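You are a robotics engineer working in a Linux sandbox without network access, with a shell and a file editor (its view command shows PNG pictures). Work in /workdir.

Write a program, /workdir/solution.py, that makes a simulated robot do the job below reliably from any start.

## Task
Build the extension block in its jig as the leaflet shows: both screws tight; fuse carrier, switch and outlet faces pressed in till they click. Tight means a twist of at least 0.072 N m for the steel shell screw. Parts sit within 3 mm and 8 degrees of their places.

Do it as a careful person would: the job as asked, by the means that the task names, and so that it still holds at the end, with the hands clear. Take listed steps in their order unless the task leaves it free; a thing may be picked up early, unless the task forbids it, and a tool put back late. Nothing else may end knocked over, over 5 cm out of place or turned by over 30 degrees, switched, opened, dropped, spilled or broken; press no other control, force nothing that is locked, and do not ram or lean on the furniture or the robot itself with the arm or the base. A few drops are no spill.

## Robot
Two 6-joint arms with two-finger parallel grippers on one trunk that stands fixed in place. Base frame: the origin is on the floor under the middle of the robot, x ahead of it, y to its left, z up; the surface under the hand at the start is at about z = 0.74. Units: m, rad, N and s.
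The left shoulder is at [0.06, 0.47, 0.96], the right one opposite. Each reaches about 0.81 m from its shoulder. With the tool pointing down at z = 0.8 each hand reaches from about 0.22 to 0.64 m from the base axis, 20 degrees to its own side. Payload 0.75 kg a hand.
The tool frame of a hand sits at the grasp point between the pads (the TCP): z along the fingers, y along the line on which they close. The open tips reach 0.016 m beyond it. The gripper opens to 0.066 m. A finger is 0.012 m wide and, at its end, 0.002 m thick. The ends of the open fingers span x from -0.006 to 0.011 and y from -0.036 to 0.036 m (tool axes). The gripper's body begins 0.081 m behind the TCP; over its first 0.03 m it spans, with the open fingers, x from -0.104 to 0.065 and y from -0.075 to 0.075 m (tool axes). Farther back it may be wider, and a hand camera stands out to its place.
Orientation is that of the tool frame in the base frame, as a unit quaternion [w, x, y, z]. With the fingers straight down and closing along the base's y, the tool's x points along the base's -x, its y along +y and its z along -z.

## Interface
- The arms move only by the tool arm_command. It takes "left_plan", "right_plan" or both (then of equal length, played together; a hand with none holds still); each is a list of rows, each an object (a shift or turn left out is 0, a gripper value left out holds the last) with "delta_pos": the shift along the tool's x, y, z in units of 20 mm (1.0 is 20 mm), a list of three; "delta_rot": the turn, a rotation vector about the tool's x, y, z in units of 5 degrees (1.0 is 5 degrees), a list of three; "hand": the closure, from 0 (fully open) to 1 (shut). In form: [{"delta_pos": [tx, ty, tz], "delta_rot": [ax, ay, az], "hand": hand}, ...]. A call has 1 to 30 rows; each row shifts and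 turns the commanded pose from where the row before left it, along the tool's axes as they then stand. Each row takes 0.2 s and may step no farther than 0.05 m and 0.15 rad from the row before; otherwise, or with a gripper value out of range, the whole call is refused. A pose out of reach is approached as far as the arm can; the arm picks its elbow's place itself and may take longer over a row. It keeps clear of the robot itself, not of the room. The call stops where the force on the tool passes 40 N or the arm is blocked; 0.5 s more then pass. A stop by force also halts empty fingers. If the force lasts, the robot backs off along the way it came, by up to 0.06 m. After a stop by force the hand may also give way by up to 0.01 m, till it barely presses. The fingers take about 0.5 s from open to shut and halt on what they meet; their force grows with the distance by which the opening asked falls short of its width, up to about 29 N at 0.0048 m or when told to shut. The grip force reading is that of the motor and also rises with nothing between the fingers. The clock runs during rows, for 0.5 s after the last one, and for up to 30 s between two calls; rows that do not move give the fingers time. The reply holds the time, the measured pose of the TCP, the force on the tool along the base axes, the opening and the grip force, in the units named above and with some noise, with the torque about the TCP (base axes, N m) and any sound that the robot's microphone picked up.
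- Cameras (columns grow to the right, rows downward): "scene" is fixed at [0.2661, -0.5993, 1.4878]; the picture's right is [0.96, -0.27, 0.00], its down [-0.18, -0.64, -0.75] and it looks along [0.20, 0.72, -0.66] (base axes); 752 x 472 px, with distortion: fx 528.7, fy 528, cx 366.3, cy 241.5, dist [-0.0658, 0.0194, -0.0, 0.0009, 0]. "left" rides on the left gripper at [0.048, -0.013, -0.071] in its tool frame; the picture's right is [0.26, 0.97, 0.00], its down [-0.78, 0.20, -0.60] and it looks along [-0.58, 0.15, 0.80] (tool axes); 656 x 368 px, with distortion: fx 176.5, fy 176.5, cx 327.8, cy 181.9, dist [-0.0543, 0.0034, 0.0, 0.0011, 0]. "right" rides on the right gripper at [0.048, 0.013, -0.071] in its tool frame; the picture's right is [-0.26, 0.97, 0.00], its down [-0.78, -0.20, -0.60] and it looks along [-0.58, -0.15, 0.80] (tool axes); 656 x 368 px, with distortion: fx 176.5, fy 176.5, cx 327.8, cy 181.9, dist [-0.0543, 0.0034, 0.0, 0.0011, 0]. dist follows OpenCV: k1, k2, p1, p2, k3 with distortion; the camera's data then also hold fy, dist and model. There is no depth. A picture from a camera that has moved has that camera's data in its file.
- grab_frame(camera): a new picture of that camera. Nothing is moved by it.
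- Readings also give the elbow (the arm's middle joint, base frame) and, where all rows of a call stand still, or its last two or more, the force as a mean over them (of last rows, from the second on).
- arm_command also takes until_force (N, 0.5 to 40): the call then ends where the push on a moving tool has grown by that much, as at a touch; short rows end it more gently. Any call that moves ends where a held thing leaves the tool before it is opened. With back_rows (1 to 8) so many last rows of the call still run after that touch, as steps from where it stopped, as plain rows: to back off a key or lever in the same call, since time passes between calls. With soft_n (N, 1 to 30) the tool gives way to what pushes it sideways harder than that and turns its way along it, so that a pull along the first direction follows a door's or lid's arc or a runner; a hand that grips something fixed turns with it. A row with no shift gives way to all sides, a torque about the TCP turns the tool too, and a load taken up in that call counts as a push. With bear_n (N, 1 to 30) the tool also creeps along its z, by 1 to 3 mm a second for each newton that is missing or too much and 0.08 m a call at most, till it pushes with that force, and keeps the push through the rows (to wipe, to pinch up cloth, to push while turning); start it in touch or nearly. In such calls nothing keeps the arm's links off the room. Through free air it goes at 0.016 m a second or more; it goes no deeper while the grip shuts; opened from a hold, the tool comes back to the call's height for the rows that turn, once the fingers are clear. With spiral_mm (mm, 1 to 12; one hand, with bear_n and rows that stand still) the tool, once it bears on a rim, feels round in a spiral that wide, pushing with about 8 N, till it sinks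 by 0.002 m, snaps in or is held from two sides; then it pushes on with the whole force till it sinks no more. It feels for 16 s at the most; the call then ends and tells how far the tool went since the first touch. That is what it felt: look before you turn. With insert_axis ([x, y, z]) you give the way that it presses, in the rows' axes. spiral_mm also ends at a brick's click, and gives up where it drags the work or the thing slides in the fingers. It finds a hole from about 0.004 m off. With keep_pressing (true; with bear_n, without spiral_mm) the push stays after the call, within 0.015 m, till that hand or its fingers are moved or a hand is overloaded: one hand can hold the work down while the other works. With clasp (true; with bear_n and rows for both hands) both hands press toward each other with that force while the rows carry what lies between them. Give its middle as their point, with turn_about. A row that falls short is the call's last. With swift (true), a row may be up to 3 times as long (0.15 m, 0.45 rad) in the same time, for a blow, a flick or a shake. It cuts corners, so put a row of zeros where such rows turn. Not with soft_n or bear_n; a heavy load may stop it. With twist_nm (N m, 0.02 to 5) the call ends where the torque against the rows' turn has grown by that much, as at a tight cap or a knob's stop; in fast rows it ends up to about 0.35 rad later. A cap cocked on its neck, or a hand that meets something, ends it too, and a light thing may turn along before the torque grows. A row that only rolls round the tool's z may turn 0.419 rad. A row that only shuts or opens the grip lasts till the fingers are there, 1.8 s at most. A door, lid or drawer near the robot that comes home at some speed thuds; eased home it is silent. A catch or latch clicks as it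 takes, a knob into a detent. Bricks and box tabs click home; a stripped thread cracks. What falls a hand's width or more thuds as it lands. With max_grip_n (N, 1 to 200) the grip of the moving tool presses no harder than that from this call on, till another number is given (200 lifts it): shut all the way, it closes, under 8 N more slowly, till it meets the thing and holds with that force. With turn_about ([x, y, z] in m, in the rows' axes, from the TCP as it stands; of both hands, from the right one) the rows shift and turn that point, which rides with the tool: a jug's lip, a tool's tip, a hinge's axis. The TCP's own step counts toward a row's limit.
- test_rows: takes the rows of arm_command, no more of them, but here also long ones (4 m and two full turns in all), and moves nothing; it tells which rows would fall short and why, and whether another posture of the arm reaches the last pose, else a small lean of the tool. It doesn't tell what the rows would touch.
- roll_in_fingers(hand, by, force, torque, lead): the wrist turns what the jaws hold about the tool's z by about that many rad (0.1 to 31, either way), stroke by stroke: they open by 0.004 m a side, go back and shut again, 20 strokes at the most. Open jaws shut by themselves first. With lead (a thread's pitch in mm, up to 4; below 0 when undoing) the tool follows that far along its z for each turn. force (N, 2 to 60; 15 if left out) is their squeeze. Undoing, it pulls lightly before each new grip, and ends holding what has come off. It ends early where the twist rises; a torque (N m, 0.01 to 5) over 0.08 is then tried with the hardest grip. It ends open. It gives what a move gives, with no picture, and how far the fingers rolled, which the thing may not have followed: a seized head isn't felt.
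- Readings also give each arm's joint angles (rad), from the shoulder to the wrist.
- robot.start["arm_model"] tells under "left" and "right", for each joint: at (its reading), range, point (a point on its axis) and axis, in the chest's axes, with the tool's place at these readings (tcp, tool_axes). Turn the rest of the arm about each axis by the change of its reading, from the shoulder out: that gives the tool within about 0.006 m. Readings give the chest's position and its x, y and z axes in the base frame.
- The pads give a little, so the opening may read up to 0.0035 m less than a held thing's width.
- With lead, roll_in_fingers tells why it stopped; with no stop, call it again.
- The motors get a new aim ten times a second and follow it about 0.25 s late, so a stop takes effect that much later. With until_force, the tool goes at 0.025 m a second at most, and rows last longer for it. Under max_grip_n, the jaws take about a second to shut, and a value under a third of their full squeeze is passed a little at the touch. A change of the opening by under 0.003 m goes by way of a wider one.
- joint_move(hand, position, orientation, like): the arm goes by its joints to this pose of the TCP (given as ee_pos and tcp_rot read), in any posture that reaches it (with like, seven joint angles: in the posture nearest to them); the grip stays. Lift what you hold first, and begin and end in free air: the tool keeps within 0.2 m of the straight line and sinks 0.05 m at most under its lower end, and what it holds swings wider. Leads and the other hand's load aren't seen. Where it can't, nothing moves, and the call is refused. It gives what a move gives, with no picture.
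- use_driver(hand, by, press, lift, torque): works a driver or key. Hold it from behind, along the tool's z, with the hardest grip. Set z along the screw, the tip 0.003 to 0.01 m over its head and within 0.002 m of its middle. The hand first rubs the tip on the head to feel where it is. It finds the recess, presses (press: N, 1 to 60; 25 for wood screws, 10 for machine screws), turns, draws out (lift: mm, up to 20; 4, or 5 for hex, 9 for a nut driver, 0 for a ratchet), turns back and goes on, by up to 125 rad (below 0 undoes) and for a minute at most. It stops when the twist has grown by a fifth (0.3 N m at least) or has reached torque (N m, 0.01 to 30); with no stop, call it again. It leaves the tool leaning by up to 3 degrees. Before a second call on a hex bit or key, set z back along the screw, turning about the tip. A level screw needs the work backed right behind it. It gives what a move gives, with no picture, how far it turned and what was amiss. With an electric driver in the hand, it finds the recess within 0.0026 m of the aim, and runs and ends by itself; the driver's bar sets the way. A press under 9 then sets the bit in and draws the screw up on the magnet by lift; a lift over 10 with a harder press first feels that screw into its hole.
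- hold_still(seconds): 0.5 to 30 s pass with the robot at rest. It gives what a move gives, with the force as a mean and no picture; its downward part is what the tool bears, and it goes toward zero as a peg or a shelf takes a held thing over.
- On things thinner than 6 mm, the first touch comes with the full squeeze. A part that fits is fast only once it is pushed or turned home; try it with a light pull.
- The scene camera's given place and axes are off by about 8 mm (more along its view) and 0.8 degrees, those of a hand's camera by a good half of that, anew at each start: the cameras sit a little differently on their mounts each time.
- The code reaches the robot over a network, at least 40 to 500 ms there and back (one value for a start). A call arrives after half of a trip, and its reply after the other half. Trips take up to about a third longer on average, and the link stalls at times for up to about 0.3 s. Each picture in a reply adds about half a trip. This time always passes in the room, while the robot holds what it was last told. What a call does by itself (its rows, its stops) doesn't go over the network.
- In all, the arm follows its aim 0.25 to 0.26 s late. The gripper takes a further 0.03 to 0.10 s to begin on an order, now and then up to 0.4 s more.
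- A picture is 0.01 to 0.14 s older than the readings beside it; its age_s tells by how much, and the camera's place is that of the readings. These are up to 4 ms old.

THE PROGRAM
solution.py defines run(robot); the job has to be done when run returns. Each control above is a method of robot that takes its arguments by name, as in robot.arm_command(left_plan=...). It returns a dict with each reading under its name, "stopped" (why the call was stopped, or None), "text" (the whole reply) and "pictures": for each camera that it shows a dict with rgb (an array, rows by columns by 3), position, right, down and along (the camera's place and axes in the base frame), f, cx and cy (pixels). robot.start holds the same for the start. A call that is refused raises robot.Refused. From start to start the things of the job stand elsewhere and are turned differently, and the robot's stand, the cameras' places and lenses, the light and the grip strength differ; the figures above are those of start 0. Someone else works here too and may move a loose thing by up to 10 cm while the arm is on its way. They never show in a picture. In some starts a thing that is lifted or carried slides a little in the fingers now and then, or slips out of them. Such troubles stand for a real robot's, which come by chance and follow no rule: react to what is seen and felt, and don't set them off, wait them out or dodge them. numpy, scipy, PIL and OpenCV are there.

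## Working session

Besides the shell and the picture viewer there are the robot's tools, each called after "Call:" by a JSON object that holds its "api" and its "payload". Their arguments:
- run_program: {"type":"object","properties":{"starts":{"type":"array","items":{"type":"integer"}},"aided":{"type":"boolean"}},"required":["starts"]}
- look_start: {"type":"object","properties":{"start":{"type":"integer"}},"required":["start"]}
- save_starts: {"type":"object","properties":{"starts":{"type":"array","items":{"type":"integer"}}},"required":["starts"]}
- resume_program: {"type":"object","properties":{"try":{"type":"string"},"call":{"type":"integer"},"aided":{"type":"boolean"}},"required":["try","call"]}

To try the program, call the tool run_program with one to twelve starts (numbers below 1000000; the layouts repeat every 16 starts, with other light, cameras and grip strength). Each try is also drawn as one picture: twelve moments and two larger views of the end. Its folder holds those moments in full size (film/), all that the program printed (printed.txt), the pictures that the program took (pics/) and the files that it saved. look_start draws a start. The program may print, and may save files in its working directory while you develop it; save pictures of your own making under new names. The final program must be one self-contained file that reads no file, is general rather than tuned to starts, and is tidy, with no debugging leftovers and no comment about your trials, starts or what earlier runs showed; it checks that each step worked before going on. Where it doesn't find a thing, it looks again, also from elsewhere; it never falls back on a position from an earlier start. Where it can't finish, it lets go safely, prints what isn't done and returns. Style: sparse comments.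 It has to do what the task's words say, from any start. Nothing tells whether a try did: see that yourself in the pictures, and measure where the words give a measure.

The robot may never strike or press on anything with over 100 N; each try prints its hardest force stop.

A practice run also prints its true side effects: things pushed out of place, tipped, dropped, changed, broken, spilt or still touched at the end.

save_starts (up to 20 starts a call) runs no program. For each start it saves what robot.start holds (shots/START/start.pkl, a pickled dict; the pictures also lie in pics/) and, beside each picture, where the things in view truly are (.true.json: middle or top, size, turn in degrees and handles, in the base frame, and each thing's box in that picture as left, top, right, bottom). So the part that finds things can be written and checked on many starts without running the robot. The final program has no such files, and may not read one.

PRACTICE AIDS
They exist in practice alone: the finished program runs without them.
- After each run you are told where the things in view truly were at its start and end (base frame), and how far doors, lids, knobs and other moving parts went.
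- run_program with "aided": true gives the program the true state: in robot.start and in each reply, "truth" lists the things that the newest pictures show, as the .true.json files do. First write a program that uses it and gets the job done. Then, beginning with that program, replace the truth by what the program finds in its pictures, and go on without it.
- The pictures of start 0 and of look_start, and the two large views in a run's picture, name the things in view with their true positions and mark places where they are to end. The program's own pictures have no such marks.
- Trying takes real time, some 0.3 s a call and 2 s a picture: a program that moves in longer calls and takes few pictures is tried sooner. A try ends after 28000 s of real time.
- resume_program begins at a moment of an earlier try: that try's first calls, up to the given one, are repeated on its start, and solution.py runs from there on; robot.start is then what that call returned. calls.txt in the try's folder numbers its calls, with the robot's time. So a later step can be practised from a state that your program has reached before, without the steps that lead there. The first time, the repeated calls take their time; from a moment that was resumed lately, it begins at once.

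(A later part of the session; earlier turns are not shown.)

View /workdir/runs/003_start0/film.png

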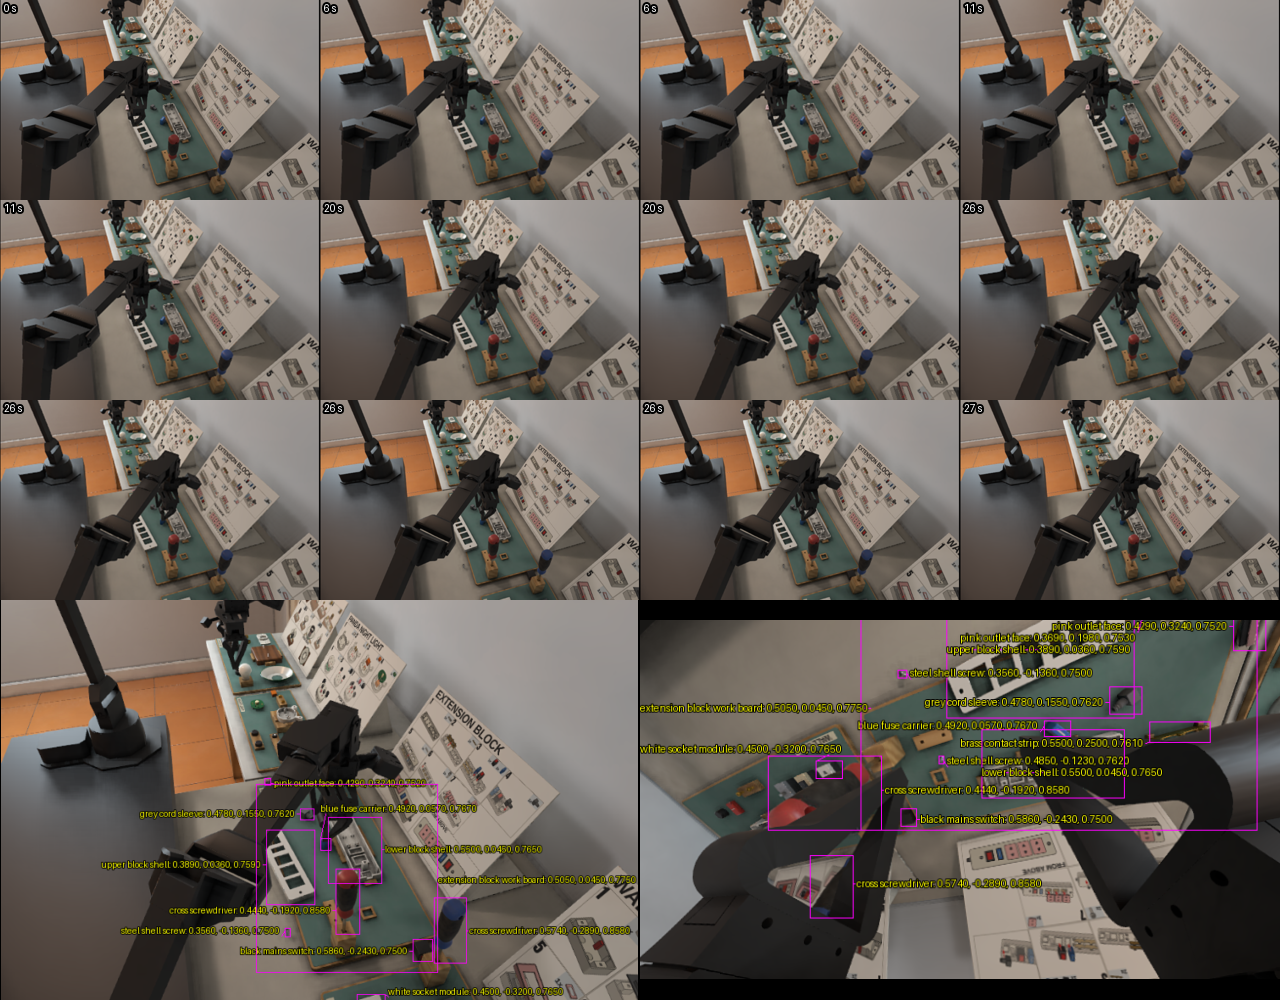

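```bash
cd /workdir; python3 -c "
import pickle,numpy as np
np.set_printoptions(precision=4,suppress=True,linewidth=200)
for s in range(16):
    d=pickle.load(open(f'shots/{s}/start.pkl','rb'))
    for h in ['left','right']:
        m=d['arm_model'][h]; P=np.array(m['point'])
        print(s,h,P[1],'%.4f %.4f %.4f'%(np.linalg.norm(P[3]-P[1]),np.linalg.norm(P[5]-P[3]),np.linalg.norm(m['tcp']-P[5])),d['chest position'],d[h+'_ee_pos'],d[h+'_joint angles'], d['pictures'][h]['f'],d['pictures'][h]['cx'],d['pictures'][h]['cy'],d['pictures'][h]['dist'][:2],d['pictures'][h]['rgb'].shape)
    p=d['pictures']['scene']; print('   scene',p['position'],p['f'],p['rgb'].shape)
"
```

```text
0 left [0.06 0.47 0.  ] 0.3059 0.3000 0.1997 [-0.0001, 0.0001, 0.9598] [0.3679, 0.3598, 1.0869] [0.344, -0.091, 0.0, 1.587, 0.0, 1.665, 0.346] 176.5 327.8 181.9 [-0.0543  0.0034] (368, 656, 3)
0 right [ 0.06 -0.47  0.  ] 0.3059 0.3000 0.1998 [-0.0001, 0.0001, 0.9598] [0.346, -0.0639, 0.9575] [0.958, 0.531, 0.0, 1.145, 0.0, 1.491, 0.951] 176.5 327.8 181.9 [-0.0543  0.0034] (368, 656, 3)
   scene [ 0.2661 -0.5993  1.4878] 528.7 (472, 752, 3)
1 left [0.06 0.47 0.  ] 0.3059 0.3000 0.1997 [-0.0, 0.0001, 0.9601] [0.376, 0.1816, 0.9818] [0.738, 0.267, 0.0, 1.478, 0.003, 1.417, 0.733] 176.5 327.8 181.9 [-0.0543  0.0034] (368, 656, 3)
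1 right [ 0.06 -0.47  0.  ] 0.3058 0.3000 0.1998 [-0.0, 0.0001, 0.9601] [0.3496, -0.6858, 0.9584] [-0.641, 0.077, 0.0, 1.82, 0.0, 1.271, -0.639] 176.5 327.8 181.9 [-0.0543  0.0034] (368, 656, 3)
   scene [-0.1517  0.4691  1.9627] 598.9 (472, 752, 3)
2 left [0.06 0.47 0.  ] 0.3059 0.3000 0.1998 [0.0, 0.0001, 0.9599] [0.369, 0.1958, 1.0119] [0.726, 0.206, 0.0, 1.466, 0.0, 1.494, 0.724] 176.5 327.8 181.9 [-0.0543  0.0034] (368, 656, 3)
2 right [ 0.06 -0.47  0.  ] 0.3058 0.3001 0.1998 [0.0, 0.0001, 0.9599] [0.3412, -0.0879, 1.0266] [0.935, 0.433, 0.0, 1.077, 0.0, 1.658, 0.93] 176.5 327.8 181.9 [-0.0543  0.0034] (368, 656, 3)
   scene [0.094  0.6737 1.3976] 598.9 (472, 752, 3)
3 left [0.06 0.47 0.  ] 0.3058 0.3000 0.1997 [0.0002, -0.0, 0.9599] [0.2733, 0.0973, 1.074] [1.051, 0.267, 0.0, 1.169, 0.0, 1.728, 1.049] 176.5 327.8 181.9 [-0.0543  0.0034] (368, 656, 3)
3 right [ 0.06 -0.47  0.  ] 0.3058 0.3001 0.1997 [0.0002, -0.0, 0.9599] [0.3497, -0.229, 1.0694] [0.695, 0.073, 0.0, 1.45, 0.0, 1.641, 0.691] 176.5 327.8 181.9 [-0.0543  0.0034] (368, 656, 3)
   scene [0.2826 0.5328 1.5155] 570.2 (472, 752, 3)
4 left [0.06 0.47 0.  ] 0.3058 0.3001 0.1998 [-0.0, -0.0002, 0.96] [0.3254, 0.138, 1.0143] [0.895, 0.246, 0.0, 1.401, 0.002, 1.518, 0.894] 176.5 327.8 181.9 [-0.0543  0.0034] (368, 656, 3)
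4 right [ 0.06 -0.47  0.  ] 0.3058 0.3000 0.1997 [-0.0, -0.0002, 0.96] [0.3325, -0.1166, 1.0351] [0.913, 0.319, 0.0, 1.222, 0.003, 1.621, 0.906] 176.5 327.8 181.9 [-0.0543  0.0034] (368, 656, 3)
   scene [ 0.0009 -0.274   2.0296] 598.9 (472, 752, 3)
5 left [0.06 0.47 0.  ] 0.3058 0.3000 0.1997 [-0.0001, 0.0001, 0.9601] [0.3462, 0.235, 1.0869] [0.689, 0.056, 0.0, 1.414, -0.002, 1.693, 0.684] 176.5 327.8 181.9 [-0.0543  0.0034] (368, 656, 3)
5 right [ 0.06 -0.47  0.  ] 0.3059 0.2999 0.1997 [-0.0001, 0.0001, 0.9601] [0.2854, -0.0367, 1.0434] [1.091, 0.503, 0.0, 0.902, 0.003, 1.758, 1.08] 176.5 327.8 181.9 [-0.0543  0.0034] (368, 656, 3)
   scene [0.1783 0.708  1.4631] 598.9 (472, 752, 3)
6 left [0.06 0.47 0.  ] 0.3058 0.3000 0.1998 [-0.0002, 0.0001, 0.9599] [0.2742, 0.0925, 1.0652] [1.054, 0.281, 0.0, 1.18, 0.002, 1.703, 1.049] 176.5 327.8 181.9 [-0.0543  0.0034] (368, 656, 3)
6 right [ 0.06 -0.47  0.  ] 0.3059 0.3000 0.1997 [-0.0002, 0.0001, 0.9599] [0.3322, -0.1183, 1.0201] [0.913, 0.312, 0.0, 1.283, -0.002, 1.567, 0.909] 176.5 327.8 181.9 [-0.0543  0.0034] (368, 656, 3)
   scene [ 0.3315 -0.63    1.3198] 506.4 (472, 752, 3)
7 left [0.06 0.47 0.  ] 0.3058 0.3000 0.1998 [-0.0001, 0.0001, 0.9599] [0.3714, 0.1907, 0.9814] [0.731, 0.237, 0.0, 1.524, 0.0, 1.405, 0.728] 176.5 327.8 181.9 [-0.0543  0.0034] (368, 656, 3)
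7 right [ 0.06 -0.47  0.  ] 0.3059 0.3000 0.1998 [-0.0001, 0.0001, 0.9599] [0.4021, -0.218, 0.9982] [0.635, 0.25, 0.0, 1.449, 0.0, 1.466, 0.632] 176.5 327.8 181.9 [-0.0543  0.0034] (368, 656, 3)
   scene [0.203  0.497  1.5821] 595.9 (472, 752, 3)
8 left [0.06 0.47 0.  ] 0.3059 0.3001 0.1997 [-0.0, -0.0, 0.9599] [0.3442, 0.2375, 1.0423] [0.686, 0.04, 0.0, 1.581, 0.0, 1.541, 0.682] 176.5 327.8 181.9 [-0.0543  0.0034] (368, 656, 3)
8 right [ 0.06 -0.47  0.  ] 0.3059 0.3000 0.1998 [-0.0, -0.0, 0.9599] [0.2745, -0.0879, 1.0803] [1.058, 0.305, 0.0, 1.091, 0.003, 1.768, 1.052] 176.5 327.8 181.9 [-0.0543  0.0034] (368, 656, 3)
   scene [ 0.1507 -0.5332  1.4535] 597.9 (472, 752, 3)
9 left [0.06 0.47 0.  ] 0.3059 0.3000 0.1997 [-0.0001, 0.0, 0.96] [0.3238, 0.1428, 1.0406] [0.892, 0.223, 0.0, 1.346, 0.002, 1.593, 0.888] 176.5 327.8 181.9 [-0.0543  0.0034] (368, 656, 3)
9 right [ 0.06 -0.47  0.  ] 0.3059 0.3000 0.1997 [-0.0001, 0.0, 0.96] [0.3239, -0.1405, 1.0557] [0.895, 0.232, 0.0, 1.283, 0.002, 1.648, 0.89] 176.5 327.8 181.9 [-0.0543  0.0034] (368, 656, 3)
   scene [ 0.3084 -0.6175  1.3415] 556.6 (472, 752, 3)
10 left [0.06 0.47 0.  ] 0.3059 0.3000 0.1997 [0.0001, -0.0001, 0.96] [0.3153, 0.1599, 1.0344] [0.881, 0.159, 0.0, 1.454, 0.0, 1.552, 0.876] 176.5 327.8 181.9 [-0.0543  0.0034] (368, 656, 3)
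10 right [ 0.06 -0.47  0.  ] 0.3059 0.3000 0.1997 [0.0001, -0.0001, 0.96] [0.2659, -0.113, 1.078] [1.047, 0.202, 0.0, 1.248, 0.0, 1.714, 1.044] 176.5 327.8 181.9 [-0.0543  0.0034] (368, 656, 3)
   scene [0.2004 0.74   1.3593] 549.9 (472, 752, 3)
11 left [0.06 0.47 0.  ] 0.3058 0.3001 0.1997 [0.0001, -0.0, 0.9598] [0.3691, 0.2711, 0.986] [0.571, 0.068, 0.0, 1.735, 0.002, 1.358, 0.569] 176.5 327.8 181.9 [-0.0543  0.0034] (368, 656, 3)
11 right [ 0.06 -0.47  0.  ] 0.3058 0.3000 0.1997 [0.0001, -0.0, 0.9598] [0.2839, -0.0479, 1.0579] [1.082, 0.464, 0.0, 0.92, 0.0, 1.78, 1.075] 176.5 327.8 181.9 [-0.0543  0.0034] (368, 656, 3)
   scene [0.3176 0.6873 1.4699] 515.8 (472, 752, 3)
12 left [0.06 0.47 0.  ] 0.3059 0.3000 0.1997 [0.0001, 0.0001, 0.9598] [0.3524, 0.2255, 1.0147] [0.696, 0.094, 0.0, 1.606, 0.0, 1.463, 0.695] 176.5 327.8 181.9 [-0.0543  0.0034] (368, 656, 3)
12 right [ 0.06 -0.47  0.  ] 0.3059 0.3001 0.1997 [0.0001, 0.0001, 0.9598] [0.3535, -0.6829, 1.028] [-0.628, 0.033, 0.0, 1.639, -0.002, 1.497, -0.625] 176.5 327.8 181.9 [-0.0543  0.0034] (368, 656, 3)
   scene [ 0.0482 -0.7161  1.6749] 449.2 (472, 752, 3)
13 left [0.06 0.47 0.  ] 0.3058 0.3001 0.1997 [0.0, -0.0001, 0.9598] [0.3128, 0.1664, 1.0784] [0.876, 0.14, 0.0, 1.333, 0.0, 1.689, 0.873] 176.5 327.8 181.9 [-0.0543  0.0034] (368, 656, 3)
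13 right [ 0.06 -0.47  0.  ] 0.3058 0.3000 0.1997 [0.0, -0.0001, 0.9598] [0.3208, -0.1473, 1.0207] [0.89, 0.204, 0.0, 1.438, 0.002, 1.517, 0.883] 176.5 327.8 181.9 [-0.0543  0.0034] (368, 656, 3)
   scene [0.2836 0.6697 1.362 ] 497.3 (472, 752, 3)
14 left [0.06 0.47 0.  ] 0.3059 0.3000 0.1997 [-0.0001, 0.0, 0.9599] [0.3212, 0.1486, 1.0363] [0.888, 0.202, 0.0, 1.388, 0.0, 1.573, 0.885] 176.5 327.8 181.9 [-0.0543  0.0034] (368, 656, 3)
14 right [ 0.06 -0.47  0.  ] 0.3058 0.3001 0.1997 [-0.0001, 0.0, 0.9599] [0.2727, -0.097, 1.0529] [1.052, 0.258, 0.0, 1.253, 0.002, 1.651, 1.045] 176.5 327.8 181.9 [-0.0543  0.0034] (368, 656, 3)
   scene [0.3091 0.7494 1.3112] 598.9 (472, 752, 3)
15 left [0.06 0.47 0.  ] 0.3059 0.3000 0.1997 [0.0001, -0.0001, 0.9602] [0.3649, 0.2032, 1.0064] [0.717, 0.178, 0.0, 1.522, 0.002, 1.463, 0.716] 176.5 327.8 181.9 [-0.0543  0.0034] (368, 656, 3)
15 right [ 0.06 -0.47  0.  ] 0.3059 0.3000 0.1997 [0.0001, -0.0001, 0.9602] [0.3299, -0.1248, 0.9967] [0.908, 0.295, 0.0, 1.388, 0.002, 1.48, 0.901] 176.5 327.8 181.9 [-0.0543  0.0034] (368, 656, 3)
   scene [0.3235 0.7133 1.3764] 496.0 (472, 752, 3)
```

```bash
mkdir -p /workdir/dev; cd /workdir/dev; cat > kin.py <<'EOF'
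import numpy as np, pickle, os, time
from scipy.spatial.transform import Rotation as Rot
np.set_printoptions(precision=4,suppress=True,linewidth=200)
SH={'left':np.array([0.06,0.47,0.96]),'right':np.array([0.06,-0.47,0.96])}
SG={'left':-1,'right':1}
LO=np.array([-3.05,-1.815,0.035,-3.05,-1.83,-3.05]); HI=np.array([3.05,1.2217,3.1,3.05,2.199,3.05])
LT=0.19975
def Rz(a): c,s=np.cos(a),np.sin(a); return np.array([[c,-s,0],[s,c,0],[0,0,1.]])
def Ry(a): c,s=np.cos(a),np.sin(a); return np.array([[c,0,s],[0,1.,0],[-s,0,c]])
def Rx(a): c,s=np.cos(a),np.sin(a); return np.array([[1.,0,0],[0,c,-s],[0,s,c]])
def rv(v): return Rot.from_rotvec(np.array(v,float)).as_matrix()
def lg(R): return Rot.from_matrix(R).as_rotvec()
def T_(R=None,p=None):
    T=np.eye(4)
    if R is not None: T[:3,:3]=R
    if p is not None: T[:3,3]=p
    return T
def inv(T): return T_(T[:3,:3].T,-T[:3,:3].T@T[:3,3])
def R_of(q): return Rot.from_quat([q[1],q[2],q[3],q[0]]).as_matrix()
def fk(h,q,full=False):
    # q: heading, shoulder, elbow, roll, pitch, roll (right-handed signs for both arms)
    R1=Rz(q[0]); R2=R1@Ry(q[1]); e=SH[h]+R2@[0.06,0,0.3]; R3=R2@Ry(q[2]); w=e+0.3*R3[:,2]
    R4=R3@Rz(q[3]); R5=R4@Ry(q[4]); R6=R5@Rz(q[5]); p=w+LT*R6[:,2]
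    if full:
        ax=[R1[:,2],R1[:,1],R1[:,1],R3[:,2],R4[:,1],R5[:,2]]; pt=[SH[h],SH[h],e,w,w,w]
        return T_(R6,p),np.array([np.r_[np.cross(a,p-o),a] for a,o in zip(ax,pt)]).T,e,w
    return T_(R6,p)
def wrap(a): return (a+np.pi)%(2*np.pi)-np.pi
def ik(h,T,flip=False):
    w=T[:3,3]-LT*T[:3,2]-SH[h]; r=np.hypot(w[0],w[1]); d=np.linalg.norm(w); L=np.hypot(.06,.3); b=np.arctan2(.06,.3)
    c=(d*d-L*L-.09)/(2*L*.3)
    if c>1: return None
    el=np.arccos(c); q1=np.arctan2(w[1],w[0]); q2=np.arctan2(r,w[2])-np.arctan2(.3*np.sin(el),L+.3*c)-b; q3=el+b
    M=(Rz(q1)@Ry(q2+q3)).T@T[:3,:3]
    q5=np.arccos(np.clip(M[2,2],-1,1)); q4=np.arctan2(M[1,2],M[0,2]); q6=np.arctan2(M[2,1],-M[2,0])
    if flip: q4,q5,q6=wrap(q4+np.pi),-q5,wrap(q6+np.pi)
    return np.array([q1,q2,q3,q4,q5,q6])
def q_of(h,r):
    a=r[h+'_joint angles']; s=SG[h]; return np.array([s*a[0],a[1],a[3],s*a[4],a[5],s*a[6]])
def pose_of(h,r): return T_(R_of(r[h+'_tcp_rot']),r[h+'_ee_pos'])
def cam_T(p):
    R=np.array([p['right'],p['down'],p['along']]).T; u,_,v=np.linalg.svd(R); return T_(u@v,p['position'])
DOWN=np.diag([-1.,1,-1])
def tool(p,yaw=0,tilt=0,head=0):
    # yaw about vertical, then lean so that the fingers point toward heading `head`
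    return T_(rv(tilt*np.array([np.sin(head),-np.cos(head),0]))@Rz(yaw)@DOWN,p)
def head_of(h,p): return np.arctan2(p[1]-SH[h][1],p[0]-SH[h][0])

class Bot:
    def __init__(s,robot):
        s.r=robot; s.last=robot.start; s.cmd={h:pose_of(h,robot.start) for h in SH}; s.log=[]; s.n=0
        s.log.append(('start',None,{k:v for k,v in robot.start.items()}))
    def rows(s,h,Ts,hand=None):
        out=[]; C=s.cmd[h]
        for T in Ts:
            D=inv(C)@T; row={'delta_pos':(D[:3,3]/.02).tolist(),'delta_rot':(lg(D[:3,:3])/np.radians(5)).tolist()}
            if hand is not None: row['hand']=hand
            out.append(row); C=T
        return out
    def play(s,h,Ts,hand=None,**kw):
        for i in range(0,len(Ts),30):
            part=Ts[i:i+30]
            r=s.r.arm_command(**{h+'_plan':s.rows(h,part,hand)},**kw); s.cmd[h]=part[-1]; s.last=r
            s.log.append(('move',dict(h=h,cmd={k:v.copy() for k,v in s.cmd.items()},Ts=part,kw=kw),r))
            if r['stopped']:
                print('STOPPED',r['stopped']); break
        return r
    def line(s,h,T,v=0.03,w=0.12):
        C=s.cmd[h]; a=lg(C[:3,:3].T@T[:3,:3]); n=int(max(1,np.ceil(np.linalg.norm(T[:3,3]-C[:3,3])/v),np.ceil(np.linalg.norm(a)/w)))
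        return [T_(C[:3,:3]@rv(a*k/n),C[:3,3]+(T[:3,3]-C[:3,3])*k/n) for k in range(1,n+1)]
    def jline(s,h,T,v=0.035,w=0.13):
        q0=ik(h,s.cmd[h]); q1=ik(h,T); n=1
        while True:
            Ts=[fk(h,q0+(q1-q0)*k/n) for k in range(0,n+1)]
            if all(np.linalg.norm(a[:3,3]-b[:3,3])<v and np.linalg.norm(lg(a[:3,:3].T@b[:3,:3]))<w for a,b in zip(Ts,Ts[1:])): return Ts[1:]
            n+=1
    def go(s,h,T,hand=None,v=0.03,**kw): return s.play(h,s.line(h,T,v),hand,**kw)
    def jgo(s,h,T,hand=None,**kw): return s.play(h,s.jline(h,T),hand,**kw)
    def grab(s,c,tag=''):
        r=s.r.grab_frame(camera=c); s.log.append(('pic',dict(c=c,tag=tag,last={k:v for k,v in s.last.items() if k!='pictures'},cmd={k:v.copy() for k,v in s.cmd.items()}),r)); return r['pictures'][c]
    def save(s): pickle.dump(s.log,open('log.pkl','wb'))
if __name__=='__main__':
    d=pickle.load(open('/workdir/shots/0/start.pkl','rb'))
    for h in SH:
        q=q_of(h,d); print(fk(h,q)); print(pose_of(h,d)); print(q,ik(h,pose_of(h,d)))
        print(inv(pose_of(h,d))@cam_T(d['pictures'][h]))
EOF
python3 kin.py
```

```text
[[-0.9998 -0.0019 -0.0183  0.3686]
 [-0.0021  1.      0.0065  0.3595]
 [ 0.0183  0.0066 -0.9998  1.0869]
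 [ 0.      0.      0.      1.    ]]
[[-0.9998 -0.0019 -0.018   0.3679]
 [-0.0021  1.      0.006   0.3598]
 [ 0.018   0.006  -0.9998  1.0869]
 [ 0.      0.      0.      1.    ]]
[-0.344 -0.091  1.587 -0.     1.665 -0.346] [-0.3434 -0.0938  1.5901 -0.0004  1.6642 -0.3455]
[[ 0.2543 -0.7748 -0.5788  0.0476]
 [ 0.9671  0.203   0.1532 -0.0136]
 [-0.0012 -0.5987  0.8009 -0.0713]
 [ 0.      0.      0.      1.    ]]
[[-0.9999 -0.0072 -0.0146  0.3458]
 [-0.0068  0.9998 -0.0208 -0.0635]
 [ 0.0148 -0.0207 -0.9997  0.9571]
 [ 0.      0.      0.      1.    ]]
[[-0.9999 -0.0061 -0.0139  0.346 ]
 [-0.0059  0.9998 -0.02   -0.0639]
 [ 0.0141 -0.02   -0.9997  0.9575]
 [ 0.      0.      0.      1.    ]]
[0.958 0.531 1.145 0.    1.491 0.951] [ 0.9573  0.5292  1.1468 -0.0001  1.49    0.9513]
[[-0.2569 -0.774  -0.5787  0.0486]
 [ 0.9664 -0.2067 -0.1526  0.0133]
 [-0.0016 -0.5985  0.8011 -0.0714]
 [ 0.      0.      0.      1.    ]]
```

```bash
cd /workdir/dev; cat > cam.py <<'EOF'
from kin import *
import cv2
def Kd(p): return np.array([[p['f'],0,p['cx']],[0,p['fy'],p['cy']],[0,0,1.]]),np.array(p['dist'],float)
def ray(p,uv,T=None):
    T=cam_T(p) if T is None else T
    K,d=Kd(p); n=cv2.undistortPointsIter(np.array(uv,float).reshape(-1,1,2),K,d,None,None,(3,50,1e-9)).reshape(-1,2)
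    v=np.c_[n,np.ones(len(n))]@T[:3,:3].T
    return T[:3,3],v/np.linalg.norm(v,axis=1,keepdims=True)
def onz(p,uv,z,T=None):
    o,v=ray(p,uv,T); return o+v*((z-o[2])/v[:,2])[:,None]
def tri(rs):
    A=0;b=0
    for o,v in rs:
        v=v.ravel(); M=np.eye(3)-np.outer(v,v); A=A+M; b=b+M@o
    return np.linalg.solve(A,b)
def proj(p,X,T=None):
    T=cam_T(p) if T is None else T
    c=(np.asarray(X,float).reshape(-1,3)-T[:3,3])@T[:3,:3]; x=c[:,0]/c[:,2]; y=c[:,1]/c[:,2]; r=x*x+y*y
    k1,k2,p1,p2,k3=p['dist']; g=1+k1*r+k2*r*r+k3*r**3
    return np.c_[p['f']*(x*g+2*p1*x*y+p2*(r+2*x*x))+p['cx'],p['fy']*(y*g+p1*(r+2*y*y)+2*p2*x*y)+p['cy']]
def shot(s): return pickle.load(open(f'/workdir/shots/{s}/start.pkl','rb'))
EOF
python3 -c "
from cam import *
a=shot(2)['pictures']['scene']; b=shot(0)['pictures']['scene']
for u,v in [((197,343.6),(437,215)),((364.4,226),(535,354)),((101,164),(516,101)),((302,83),(659,229))]:
    print(tri([ray(a,u),ray(b,v)]))
"
```

```text
[0.699  0.281  0.7332]
[ 0.7025 -0.1473  0.7411]
[0.8458 0.2843 1.0022]
[ 0.8497 -0.1502  1.0019]
```

```bash
cd /workdir; cat > solution.py <<'EOF'
import sys; sys.path.insert(0,'/workdir/dev')
from kin import *
D=np.radians
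def run(robot):
    b=Bot(robot)
    try:
        def at(h,p,yaw,tilt,head=None,tag='',hand=None):
            T=tool(p,D(yaw),D(tilt),head_of(h,p) if head is None else D(head))
            if ik(h,T) is None: print('no ik',h,p,tilt); return
            b.jgo(h,T,hand); b.play(h,[T]); b.grab(h,tag); print(h,p,b.last[h+'_ee_pos'],b.last[h+'_ft_force'])
        b.jgo('right',tool([.3,-.4,1.08]))
        h='left'
        at(h,[.5,.25,1.0],0,15)
        for p,t in [([.69,.22,.93],45),([.69,.13,.93],55),([.67,.20,.86],45),([.67,.10,.87],60),([.64,.18,.82],45)]:
            at(h,p,-10,t,tag='leaf')
        at(h,[.5,.2,.9],0,15)
        at(h,[.55,.25,.80],0,5)
        at(h,[.57,.25,.80],-90,10)
        at(h,[.55,.13,.81],-90,15)
        at(h,[.55,.08,.81],-90,25)
        at(h,[.55,.03,.81],-90,35)
        at(h,[.55,.13,.81],-150,15)
        at(h,[.55,.08,.81],-170,22)
        at(h,[.55,.10,.82],0,20)
        at(h,[.44,.10,.81],0,0)
        at(h,[.44,.04,.81],0,0)
        at(h,[.32,.07,.78],0,0)
        b.jgo(h,tool([.35,.3,1.0]))
        h='right'
        at(h,[.4,-.05,1.08],0,15)
        at(h,[.5,-.0,1.0],0,30)
        for p,t in [([.68,.0,.93],75),([.69,-.07,.93],65),([.66,-.03,.87],65),([.64,-.03,.82],55)]:
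            at(h,p,10,t,tag='leaf')
        at(h,[.55,-.03,.88],0,25)
        at(h,[.55,-.04,.82],0,25)
        at(h,[.55,-.04,.82],90,25)
        at(h,[.55,-.04,.82],170,25)
        at(h,[.55,-.0,.82],170,30)
        at(h,[.5,-.0,1.05],90,40)
    finally:
        b.save()
EOF
cat > dev/dry.py <<'EOF'
import sys; sys.path.insert(0,'/workdir'); sys.path.insert(0,'/workdir/dev')
from kin import *
import solution, collections
class Fake:
    Refused=Exception
    def __init__(s,n): s.start=pickle.load(open(f'/workdir/shots/{n}/start.pkl','rb')); s.t=0
    def arm_command(s,**k):
        for a in ('left_plan','right_plan'):
            if a in k: s.t+=len(k[a])*.2+.5
        return s.start
    def grab_frame(s,camera): return s.start
    def hold_still(s,seconds): return s.start
os.chdir('/tmp'); f=Fake(int(sys.argv[1])); solution.run(f); print('time',f.t)
EOF
python3 dev/dry.py 14 | grep -v '^left\|^right'
```

```text
time 77.40000000000005
```

Call:
{"api": "run_program", "payload": {"starts": [14,9]}}

```text
start 14: the program ran to its end; ended at 109 s after 92 calls; force stops 0; side effects: none; picture: runs/004_start14/film.png
truly, at the start (base frame, m): grey cord sleeve middle [0.34, -0.108, 0.75], turned -97.0 degrees; upper block shell middle [0.443, 0.045, 0.759], turned -90.0 degrees; brass contact strip middle [0.59, 0.25, 0.761], turned -90.0 degrees; brass contact strip middle [0.55, 0.25, 0.761], turned -90.0 degrees; blue fuse carrier middle [0.42, -0.107, 0.767], turned -49.0 degrees; black mains switch middle [0.349, -0.051, 0.756], turned 60.0 degrees; steel shell screw middle [0.496, -0.01, 0.762], turned 12.0 degrees; steel shell screw middle [0.523, -0.197, 0.762], turned -38.0 degrees; pink outlet face middle [0.454, 0.198,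 0.758], turned 102.0 degrees; pink outlet face middle [0.621, 0.061, 0.758], turned 55.0 degrees; pink outlet face middle [0.334, 0.027, 0.746], turned 96.0 degrees; cross screwdriver middle [0.444, -0.192, 0.858], turned 92.0 degrees; extension block work board middle [0.505, 0.045, 0.775], turned -90.0 degrees; lower block shell middle [0.55, 0.045, 0.765], turned -90.0 degrees; cross screwdriver middle [0.574, -0.289, 0.858], turned 92.0 degrees; white socket module middle [0.45, -0.32, 0.765], turned -90.0 degrees
truly, at the end (base frame, m): grey cord sleeve middle [0.34, -0.108, 0.75], turned -97.0 degrees; upper block shell middle [0.443, 0.045, 0.759], turned -90.0 degrees; brass contact strip middle [0.59, 0.25, 0.761], turned -90.0 degrees; brass contact strip middle [0.55, 0.25, 0.761], turned -90.0 degrees; black mains switch middle [0.349, -0.051, 0.756], turned 60.0 degrees; steel shell screw middle [0.496, -0.01, 0.762], turned 12.0 degrees; steel shell screw middle [0.523, -0.197, 0.762], turned -39.0 degrees; pink outlet face middle [0.454, 0.198, 0.758], turned 102.0 degrees; pink outlet face middle [0.621, 0.061, 0.758], turned 55.0 degrees; pink outlet face middle [0.334, 0.027, 0.746], turned 96.0 degrees; lower block shell middle [0.55, 0.044, 0.765], turned -90.0 degrees; extension block work board middle [0.505, 0.045, 0.775], turned -90.0 degrees; black panda ear middle [0.424, 0.485, 0.763], turned -90.0 degrees; cross screwdriver middle [0.574, -0.289, 0.858], turned 92.0 degrees; extension block leaflet middle [0.781, 0.01, 0.873], turned -93.0 degrees; black panda ear middle [0.424, 0.545, 0.763], turned -90.0 degrees
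left [0.5, 0.25, 1.0] [0.4979, 0.2494, 1.0033] [-1.6, 1.8, 1.7]
left [0.69, 0.22, 0.93] [0.6867, 0.2173, 0.9276] [-7.1, 2.5, 1.0]
left [0.69, 0.13, 0.93] [0.6878, 0.1298, 0.926] [-11.3, 7.2, 0.8]
left [0.67, 0.2, 0.86] [0.6666, 0.1974, 0.8438] [12.5, -6.0, -4.2]
left [0.67, 0.1, 0.87] [0.6676, 0.1004, 0.8674] [-11.7, 5.0, 3.9]
left [0.64, 0.18, 0.82] [0.6371, 0.1771, 0.8054] [10.7, -4.6, -5.3]
left [0.5, 0.2, 0.9] [0.5004, 0.2002, 0.8921] [8.8, -4.7, -2.0]
left [0.55, 0.25, 0.8] [0.5472, 0.2469, 0.801] [-10.5, 4.2, 1.7]
left [0.57, 0.25, 0.8] [0.5676, 0.2456, 0.8] [-4.2, 1.4, 2.8]
left [0.55, 0.13, 0.81] [0.549, 0.1298, 0.8097] [-11.3, 6.8, 2.0]
left [0.55, 0.08, 0.81] [0.552, 0.0789, 0.8144] [0.7, -0.6, 3.2]
left [0.55, 0.03, 0.81] [0.5513, 0.0307, 0.8121] [-0.6, 1.8, 3.3]
left [0.55, 0.13, 0.81] [0.5466, 0.1326, 0.7935] [3.4, -2.5, -4.7]
left [0.55, 0.08, 0.81] [0.547, 0.0794, 0.8094] [-11.2, 7.0, 3.1]
left [0.55, 0.1, 0.82] [0.5464, 0.098, 0.8063] [8.3, -7.4, -4.5]
left [0.44, 0.1, 0.81] [0.4406, 0.1009, 0.8001] [10.8, -9.6, -3.7]
left [0.44, 0.04, 0.81] [0.4404, 0.0405, 0.8104] [-10.8, 12.6, 0.8]
left [0.32, 0.07, 0.78] [0.3213, 0.0703, 0.7721] [6.2, -8.9, -5.3]
right [0.4, -0.05, 1.08] [0.3991, -0.0523, 1.0797] [-9.4, -10.8, -6.6]
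right [0.5, -0.0, 1.0] [0.4961, 0.0007, 0.9992] [-12.0, -11.7, -3.3]
right [0.68, 0.0, 0.93] [0.6778, 0.0027, 0.9275] [-3.8, -1.6, 3.3]
right [0.69, -0.07, 0.93] [0.6882, -0.0679, 0.9092] [16.2, 8.9, -4.7]
right [0.66, -0.03, 0.87] [0.6617, -0.0288, 0.8732] [2.0, 1.4, 3.2]
right [0.64, -0.03, 0.82] [0.6465, -0.0304, 0.8359] [-12.6, -9.0, 8.6]
right [0.55, -0.03, 0.88] [0.5486, -0.0323, 0.8591] [3.1, 2.5, -4.7]
right [0.55, -0.04, 0.82] [0.5468, -0.0348, 0.8196] [4.9, 4.8, 1.8]
right [0.55, -0.04, 0.82] [0.5464, -0.0365, 0.8182] [-7.8, -5.9, 0.5]
right [0.55, -0.04, 0.82] [0.5471, -0.0371, 0.8181] [-6.9, -5.1, 1.0]
right [0.55, -0.0, 0.82] [0.5486, 0.0003, 0.8193] [-9.1, -9.5, 2.1]
right [0.5, -0.0, 1.05] [0.5046, -0.0004, 1.0377] [12.9, 11.8, 2.6]

start 9: the program ran to its end; ended at 97 s after 92 calls; force stops 0; side effects: none; picture: runs/004_start9/film.png
truly, at the start (base frame, m): grey cord sleeve middle [0.615, -0.184, 0.762], turned -44.0 degrees; upper block shell middle [0.443, 0.045, 0.759], turned -90.0 degrees; brass contact strip middle [0.59, 0.25, 0.761], turned -90.0 degrees; brass contact strip middle [0.55, 0.25, 0.761], turned -90.0 degrees; blue fuse carrier middle [0.408, -0.087, 0.767], turned 81.0 degrees; black mains switch middle [0.361, 0.033, 0.756], turned -1.0 degrees; steel shell screw middle [0.59, -0.135, 0.762], turned 170.0 degrees; steel shell screw middle [0.575, -0.228, 0.743], turned 103.0 degrees; pink outlet face middle [0.468, 0.292, 0.758], turned 35.0 degrees; pink outlet face middle [0.328, 0.161, 0.746], turned -34.0 degrees; pink outlet face middle [0.31, 0.052, 0.746], turned 170.0 degrees; cross screwdriver middle [0.444, -0.192, 0.858], turned 92.0 degrees; cross screwdriver middle [0.574,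 -0.289, 0.858], turned 92.0 degrees; extension block work board middle [0.505, 0.045, 0.775], turned -90.0 degrees; white socket module middle [0.45, -0.32, 0.765], turned -90.0 degrees; lower block shell middle [0.55, 0.045, 0.765], turned -90.0 degrees
truly, at the end (base frame, m): grey cord sleeve middle [0.618, -0.191, 0.762], turned -45.0 degrees; upper block shell middle [0.451, 0.042, 0.759], turned -91.0 degrees; brass contact strip middle [0.606, 0.243, 0.761], turned -91.0 degrees; brass contact strip middle [0.566, 0.244, 0.761], turned -91.0 degrees; blue fuse carrier middle [0.414, -0.089, 0.767], turned 80.0 degrees; black mains switch middle [0.359, 0.037, 0.756], turned -7.0 degrees; steel shell screw middle [0.595, -0.142, 0.762], turned 169.0 degrees; steel shell screw middle [0.576, -0.233, 0.743], turned 114.0 degrees; pink outlet face middle [0.481, 0.288, 0.758], turned 34.0 degrees; pink outlet face middle [0.328, 0.161, 0.746], turned -34.0 degrees; pink outlet face middle [0.31, 0.052, 0.746], turned 170.0 degrees; cross screwdriver middle [0.45, -0.195, 0.858], turned 141.0 degrees; lower block shell middle [0.543, 0.049, 0.771], turned -112.0 degrees; panda eye middle [0.478, 0.405, 0.761], turned -90.0 degrees; extension block work board middle [0.515, 0.04, 0.775], turned -91.0 degrees; black panda ear middle [0.424, 0.485, 0.763], turned -90.0 degrees
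left [0.5, 0.25, 1.0] [0.4991, 0.2495, 1.0038] [-2.1, 1.2, 2.7]
left [0.69, 0.22, 0.93] [0.6861, 0.2165, 0.9247] [-13.0, 5.0, 0.2]
left [0.69, 0.13, 0.93] [0.6878, 0.1282, 0.9241] [-10.2, 6.8, 1.3]
left [0.67, 0.2, 0.86] [0.6679, 0.1964, 0.844] [12.1, -6.6, -4.4]
left [0.67, 0.1, 0.87] [0.6674, 0.0995, 0.8662] [-12.2, 6.1, 2.7]
left [0.64, 0.18, 0.82] [0.6367, 0.1766, 0.8068] [11.1, -6.7, -5.3]
left [0.5, 0.2, 0.9] [0.4995, 0.2004, 0.8912] [10.5, -5.5, -1.9]
left [0.55, 0.25, 0.8] [0.546, 0.2483, 0.8] [-11.0, 3.9, 1.7]
left [0.57, 0.25, 0.8] [0.569, 0.2455, 0.801] [-0.7, -0.4, 1.6]
left [0.55, 0.13, 0.81] [0.5457, 0.1295, 0.8079] [-8.3, 6.8, 2.1]
left [0.55, 0.08, 0.81] [0.5504, 0.0784, 0.8154] [1.4, -1.1, 3.0]
left [0.55, 0.03, 0.81] [0.5476, 0.0294, 0.8104] [-4.6, 4.5, 2.0]
left [0.55, 0.13, 0.81] [0.5305, 0.1178, 0.7886] [-0.7, -5.4, -5.1]
left [0.55, 0.08, 0.81] [0.5507, 0.0892, 0.811] [-19.7, 15.1, 9.9]
left [0.55, 0.1, 0.82] [0.5465, 0.0971, 0.8067] [8.1, -7.3, -4.0]
left [0.44, 0.1, 0.81] [0.4408, 0.1001, 0.801] [10.4, -9.6, -3.9]
left [0.44, 0.04, 0.81] [0.4388, 0.04, 0.8109] [-11.5, 13.4, 1.9]
left [0.32, 0.07, 0.78] [0.3212, 0.0697, 0.773] [6.5, -9.4, -4.6]
right [0.4, -0.05, 1.08] [0.399, -0.0513, 1.0816] [-7.6, -11.4, -5.6]
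right [0.5, -0.0, 1.0] [0.497, -0.0006, 0.9993] [-11.9, -11.4, -3.2]
right [0.68, 0.0, 0.93] [0.6793, -0.0005, 0.9273] [-15.1, -8.8, 1.4]
right [0.69, -0.07, 0.93] [0.6915, -0.0698, 0.9099] [13.9, 7.8, -4.4]
right [0.66, -0.03, 0.87] [0.6619, -0.0281, 0.8743] [2.0, 0.7, 2.8]
right [0.64, -0.03, 0.82] [0.6492, -0.0314, 0.8382] [-7.6, -7.9, 7.3]
right [0.55, -0.03, 0.88] [0.5477, -0.0337, 0.8629] [0.7, -0.6, -3.8]
right [0.55, -0.04, 0.82] [0.549, -0.0363, 0.8238] [2.3, 2.1, 3.2]
right [0.55, -0.04, 0.82] [0.5491, -0.0375, 0.8214] [-6.2, -5.1, 1.8]
right [0.55, -0.04, 0.82] [0.5477, -0.0388, 0.8177] [-10.1, -7.8, -0.3]
right [0.55, -0.0, 0.82] [0.5502, -0.0003, 0.8206] [-12.2, -11.7, 1.5]
right [0.5, -0.0, 1.05] [0.5039, 0.0007, 1.0365] [11.7, 11.7, 2.3]
```

```bash
cd /workdir; ls runs/004_start14/pics | grep png | tr '\n' ' '; cat > dev/mont.py <<'EOF'
import sys, cv2, numpy as np, os
# usage: mont.py out cols scale [crop x0,y0,x1,y1] [rot] files...
a=sys.argv[1:]; out=a[0]; cols=int(a[1]); sc=float(a[2]); a=a[3:]; crop=None; rot=False; gain=False
while a[0] in('crop','rot','gain'):
    if a[0]=='crop': crop=list(map(int,a[1].split(','))); a=a[2:]
    elif a[0]=='gain': gain=True; a=a[1:]
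    else: rot=True; a=a[1:]
ims=[]
for f in a:
    im=cv2.imread(f)
    if crop: im=im[crop[1]:crop[3],crop[0]:crop[2]]
    if gain: im=(255*np.clip(im/np.percentile(im,99.5),0,1)**0.7).astype(np.uint8)
    if rot: im=im[::-1,::-1]
    im=cv2.resize(im,None,fx=sc,fy=sc,interpolation=cv2.INTER_CUBIC if sc>=1 else cv2.INTER_AREA).copy()
    cv2.putText(im,os.path.basename(f)[:-4],(3,14),0,0.5,(0,255,255),1); ims.append(im)
h=max(i.shape[0] for i in ims); w=max(i.shape[1] for i in ims); rows=(len(ims)+cols-1)//cols
W=np.zeros((rows*h,cols*w,3),np.uint8)
for k,i in enumerate(ims): W[k//cols*h:k//cols*h+i.shape[0],k%cols*w:k%cols*w+i.shape[1]]=i
cv2.imwrite(out,W)
EOF
python3 dev/mont.py v/a.png 3 1 $(ls runs/004_start14/pics/*.png | tail -n +4 | head -15); python3 dev/mont.py v/b.png 3 1 $(ls runs/004_start14/pics/*.png | tail -n +19)
```

```text
000_left.png 000_right.png 000_scene.png 005_left.png 008_left.png 012_left.png 015_left.png 019_left.png 022_left.png 026_left.png 029_left.png 033_left.png 036_left.png 040_left.png 043_left.png 047_left.png 050_left.png 054_left.png 057_left.png 061_left.png 064_left.png 069_right.png 073_right.png 076_right.png 080_right.png 083_right.png 087_right.png 090_right.png 094_right.png 098_right.png 101_right.png 105_right.png 108_right.png 
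```

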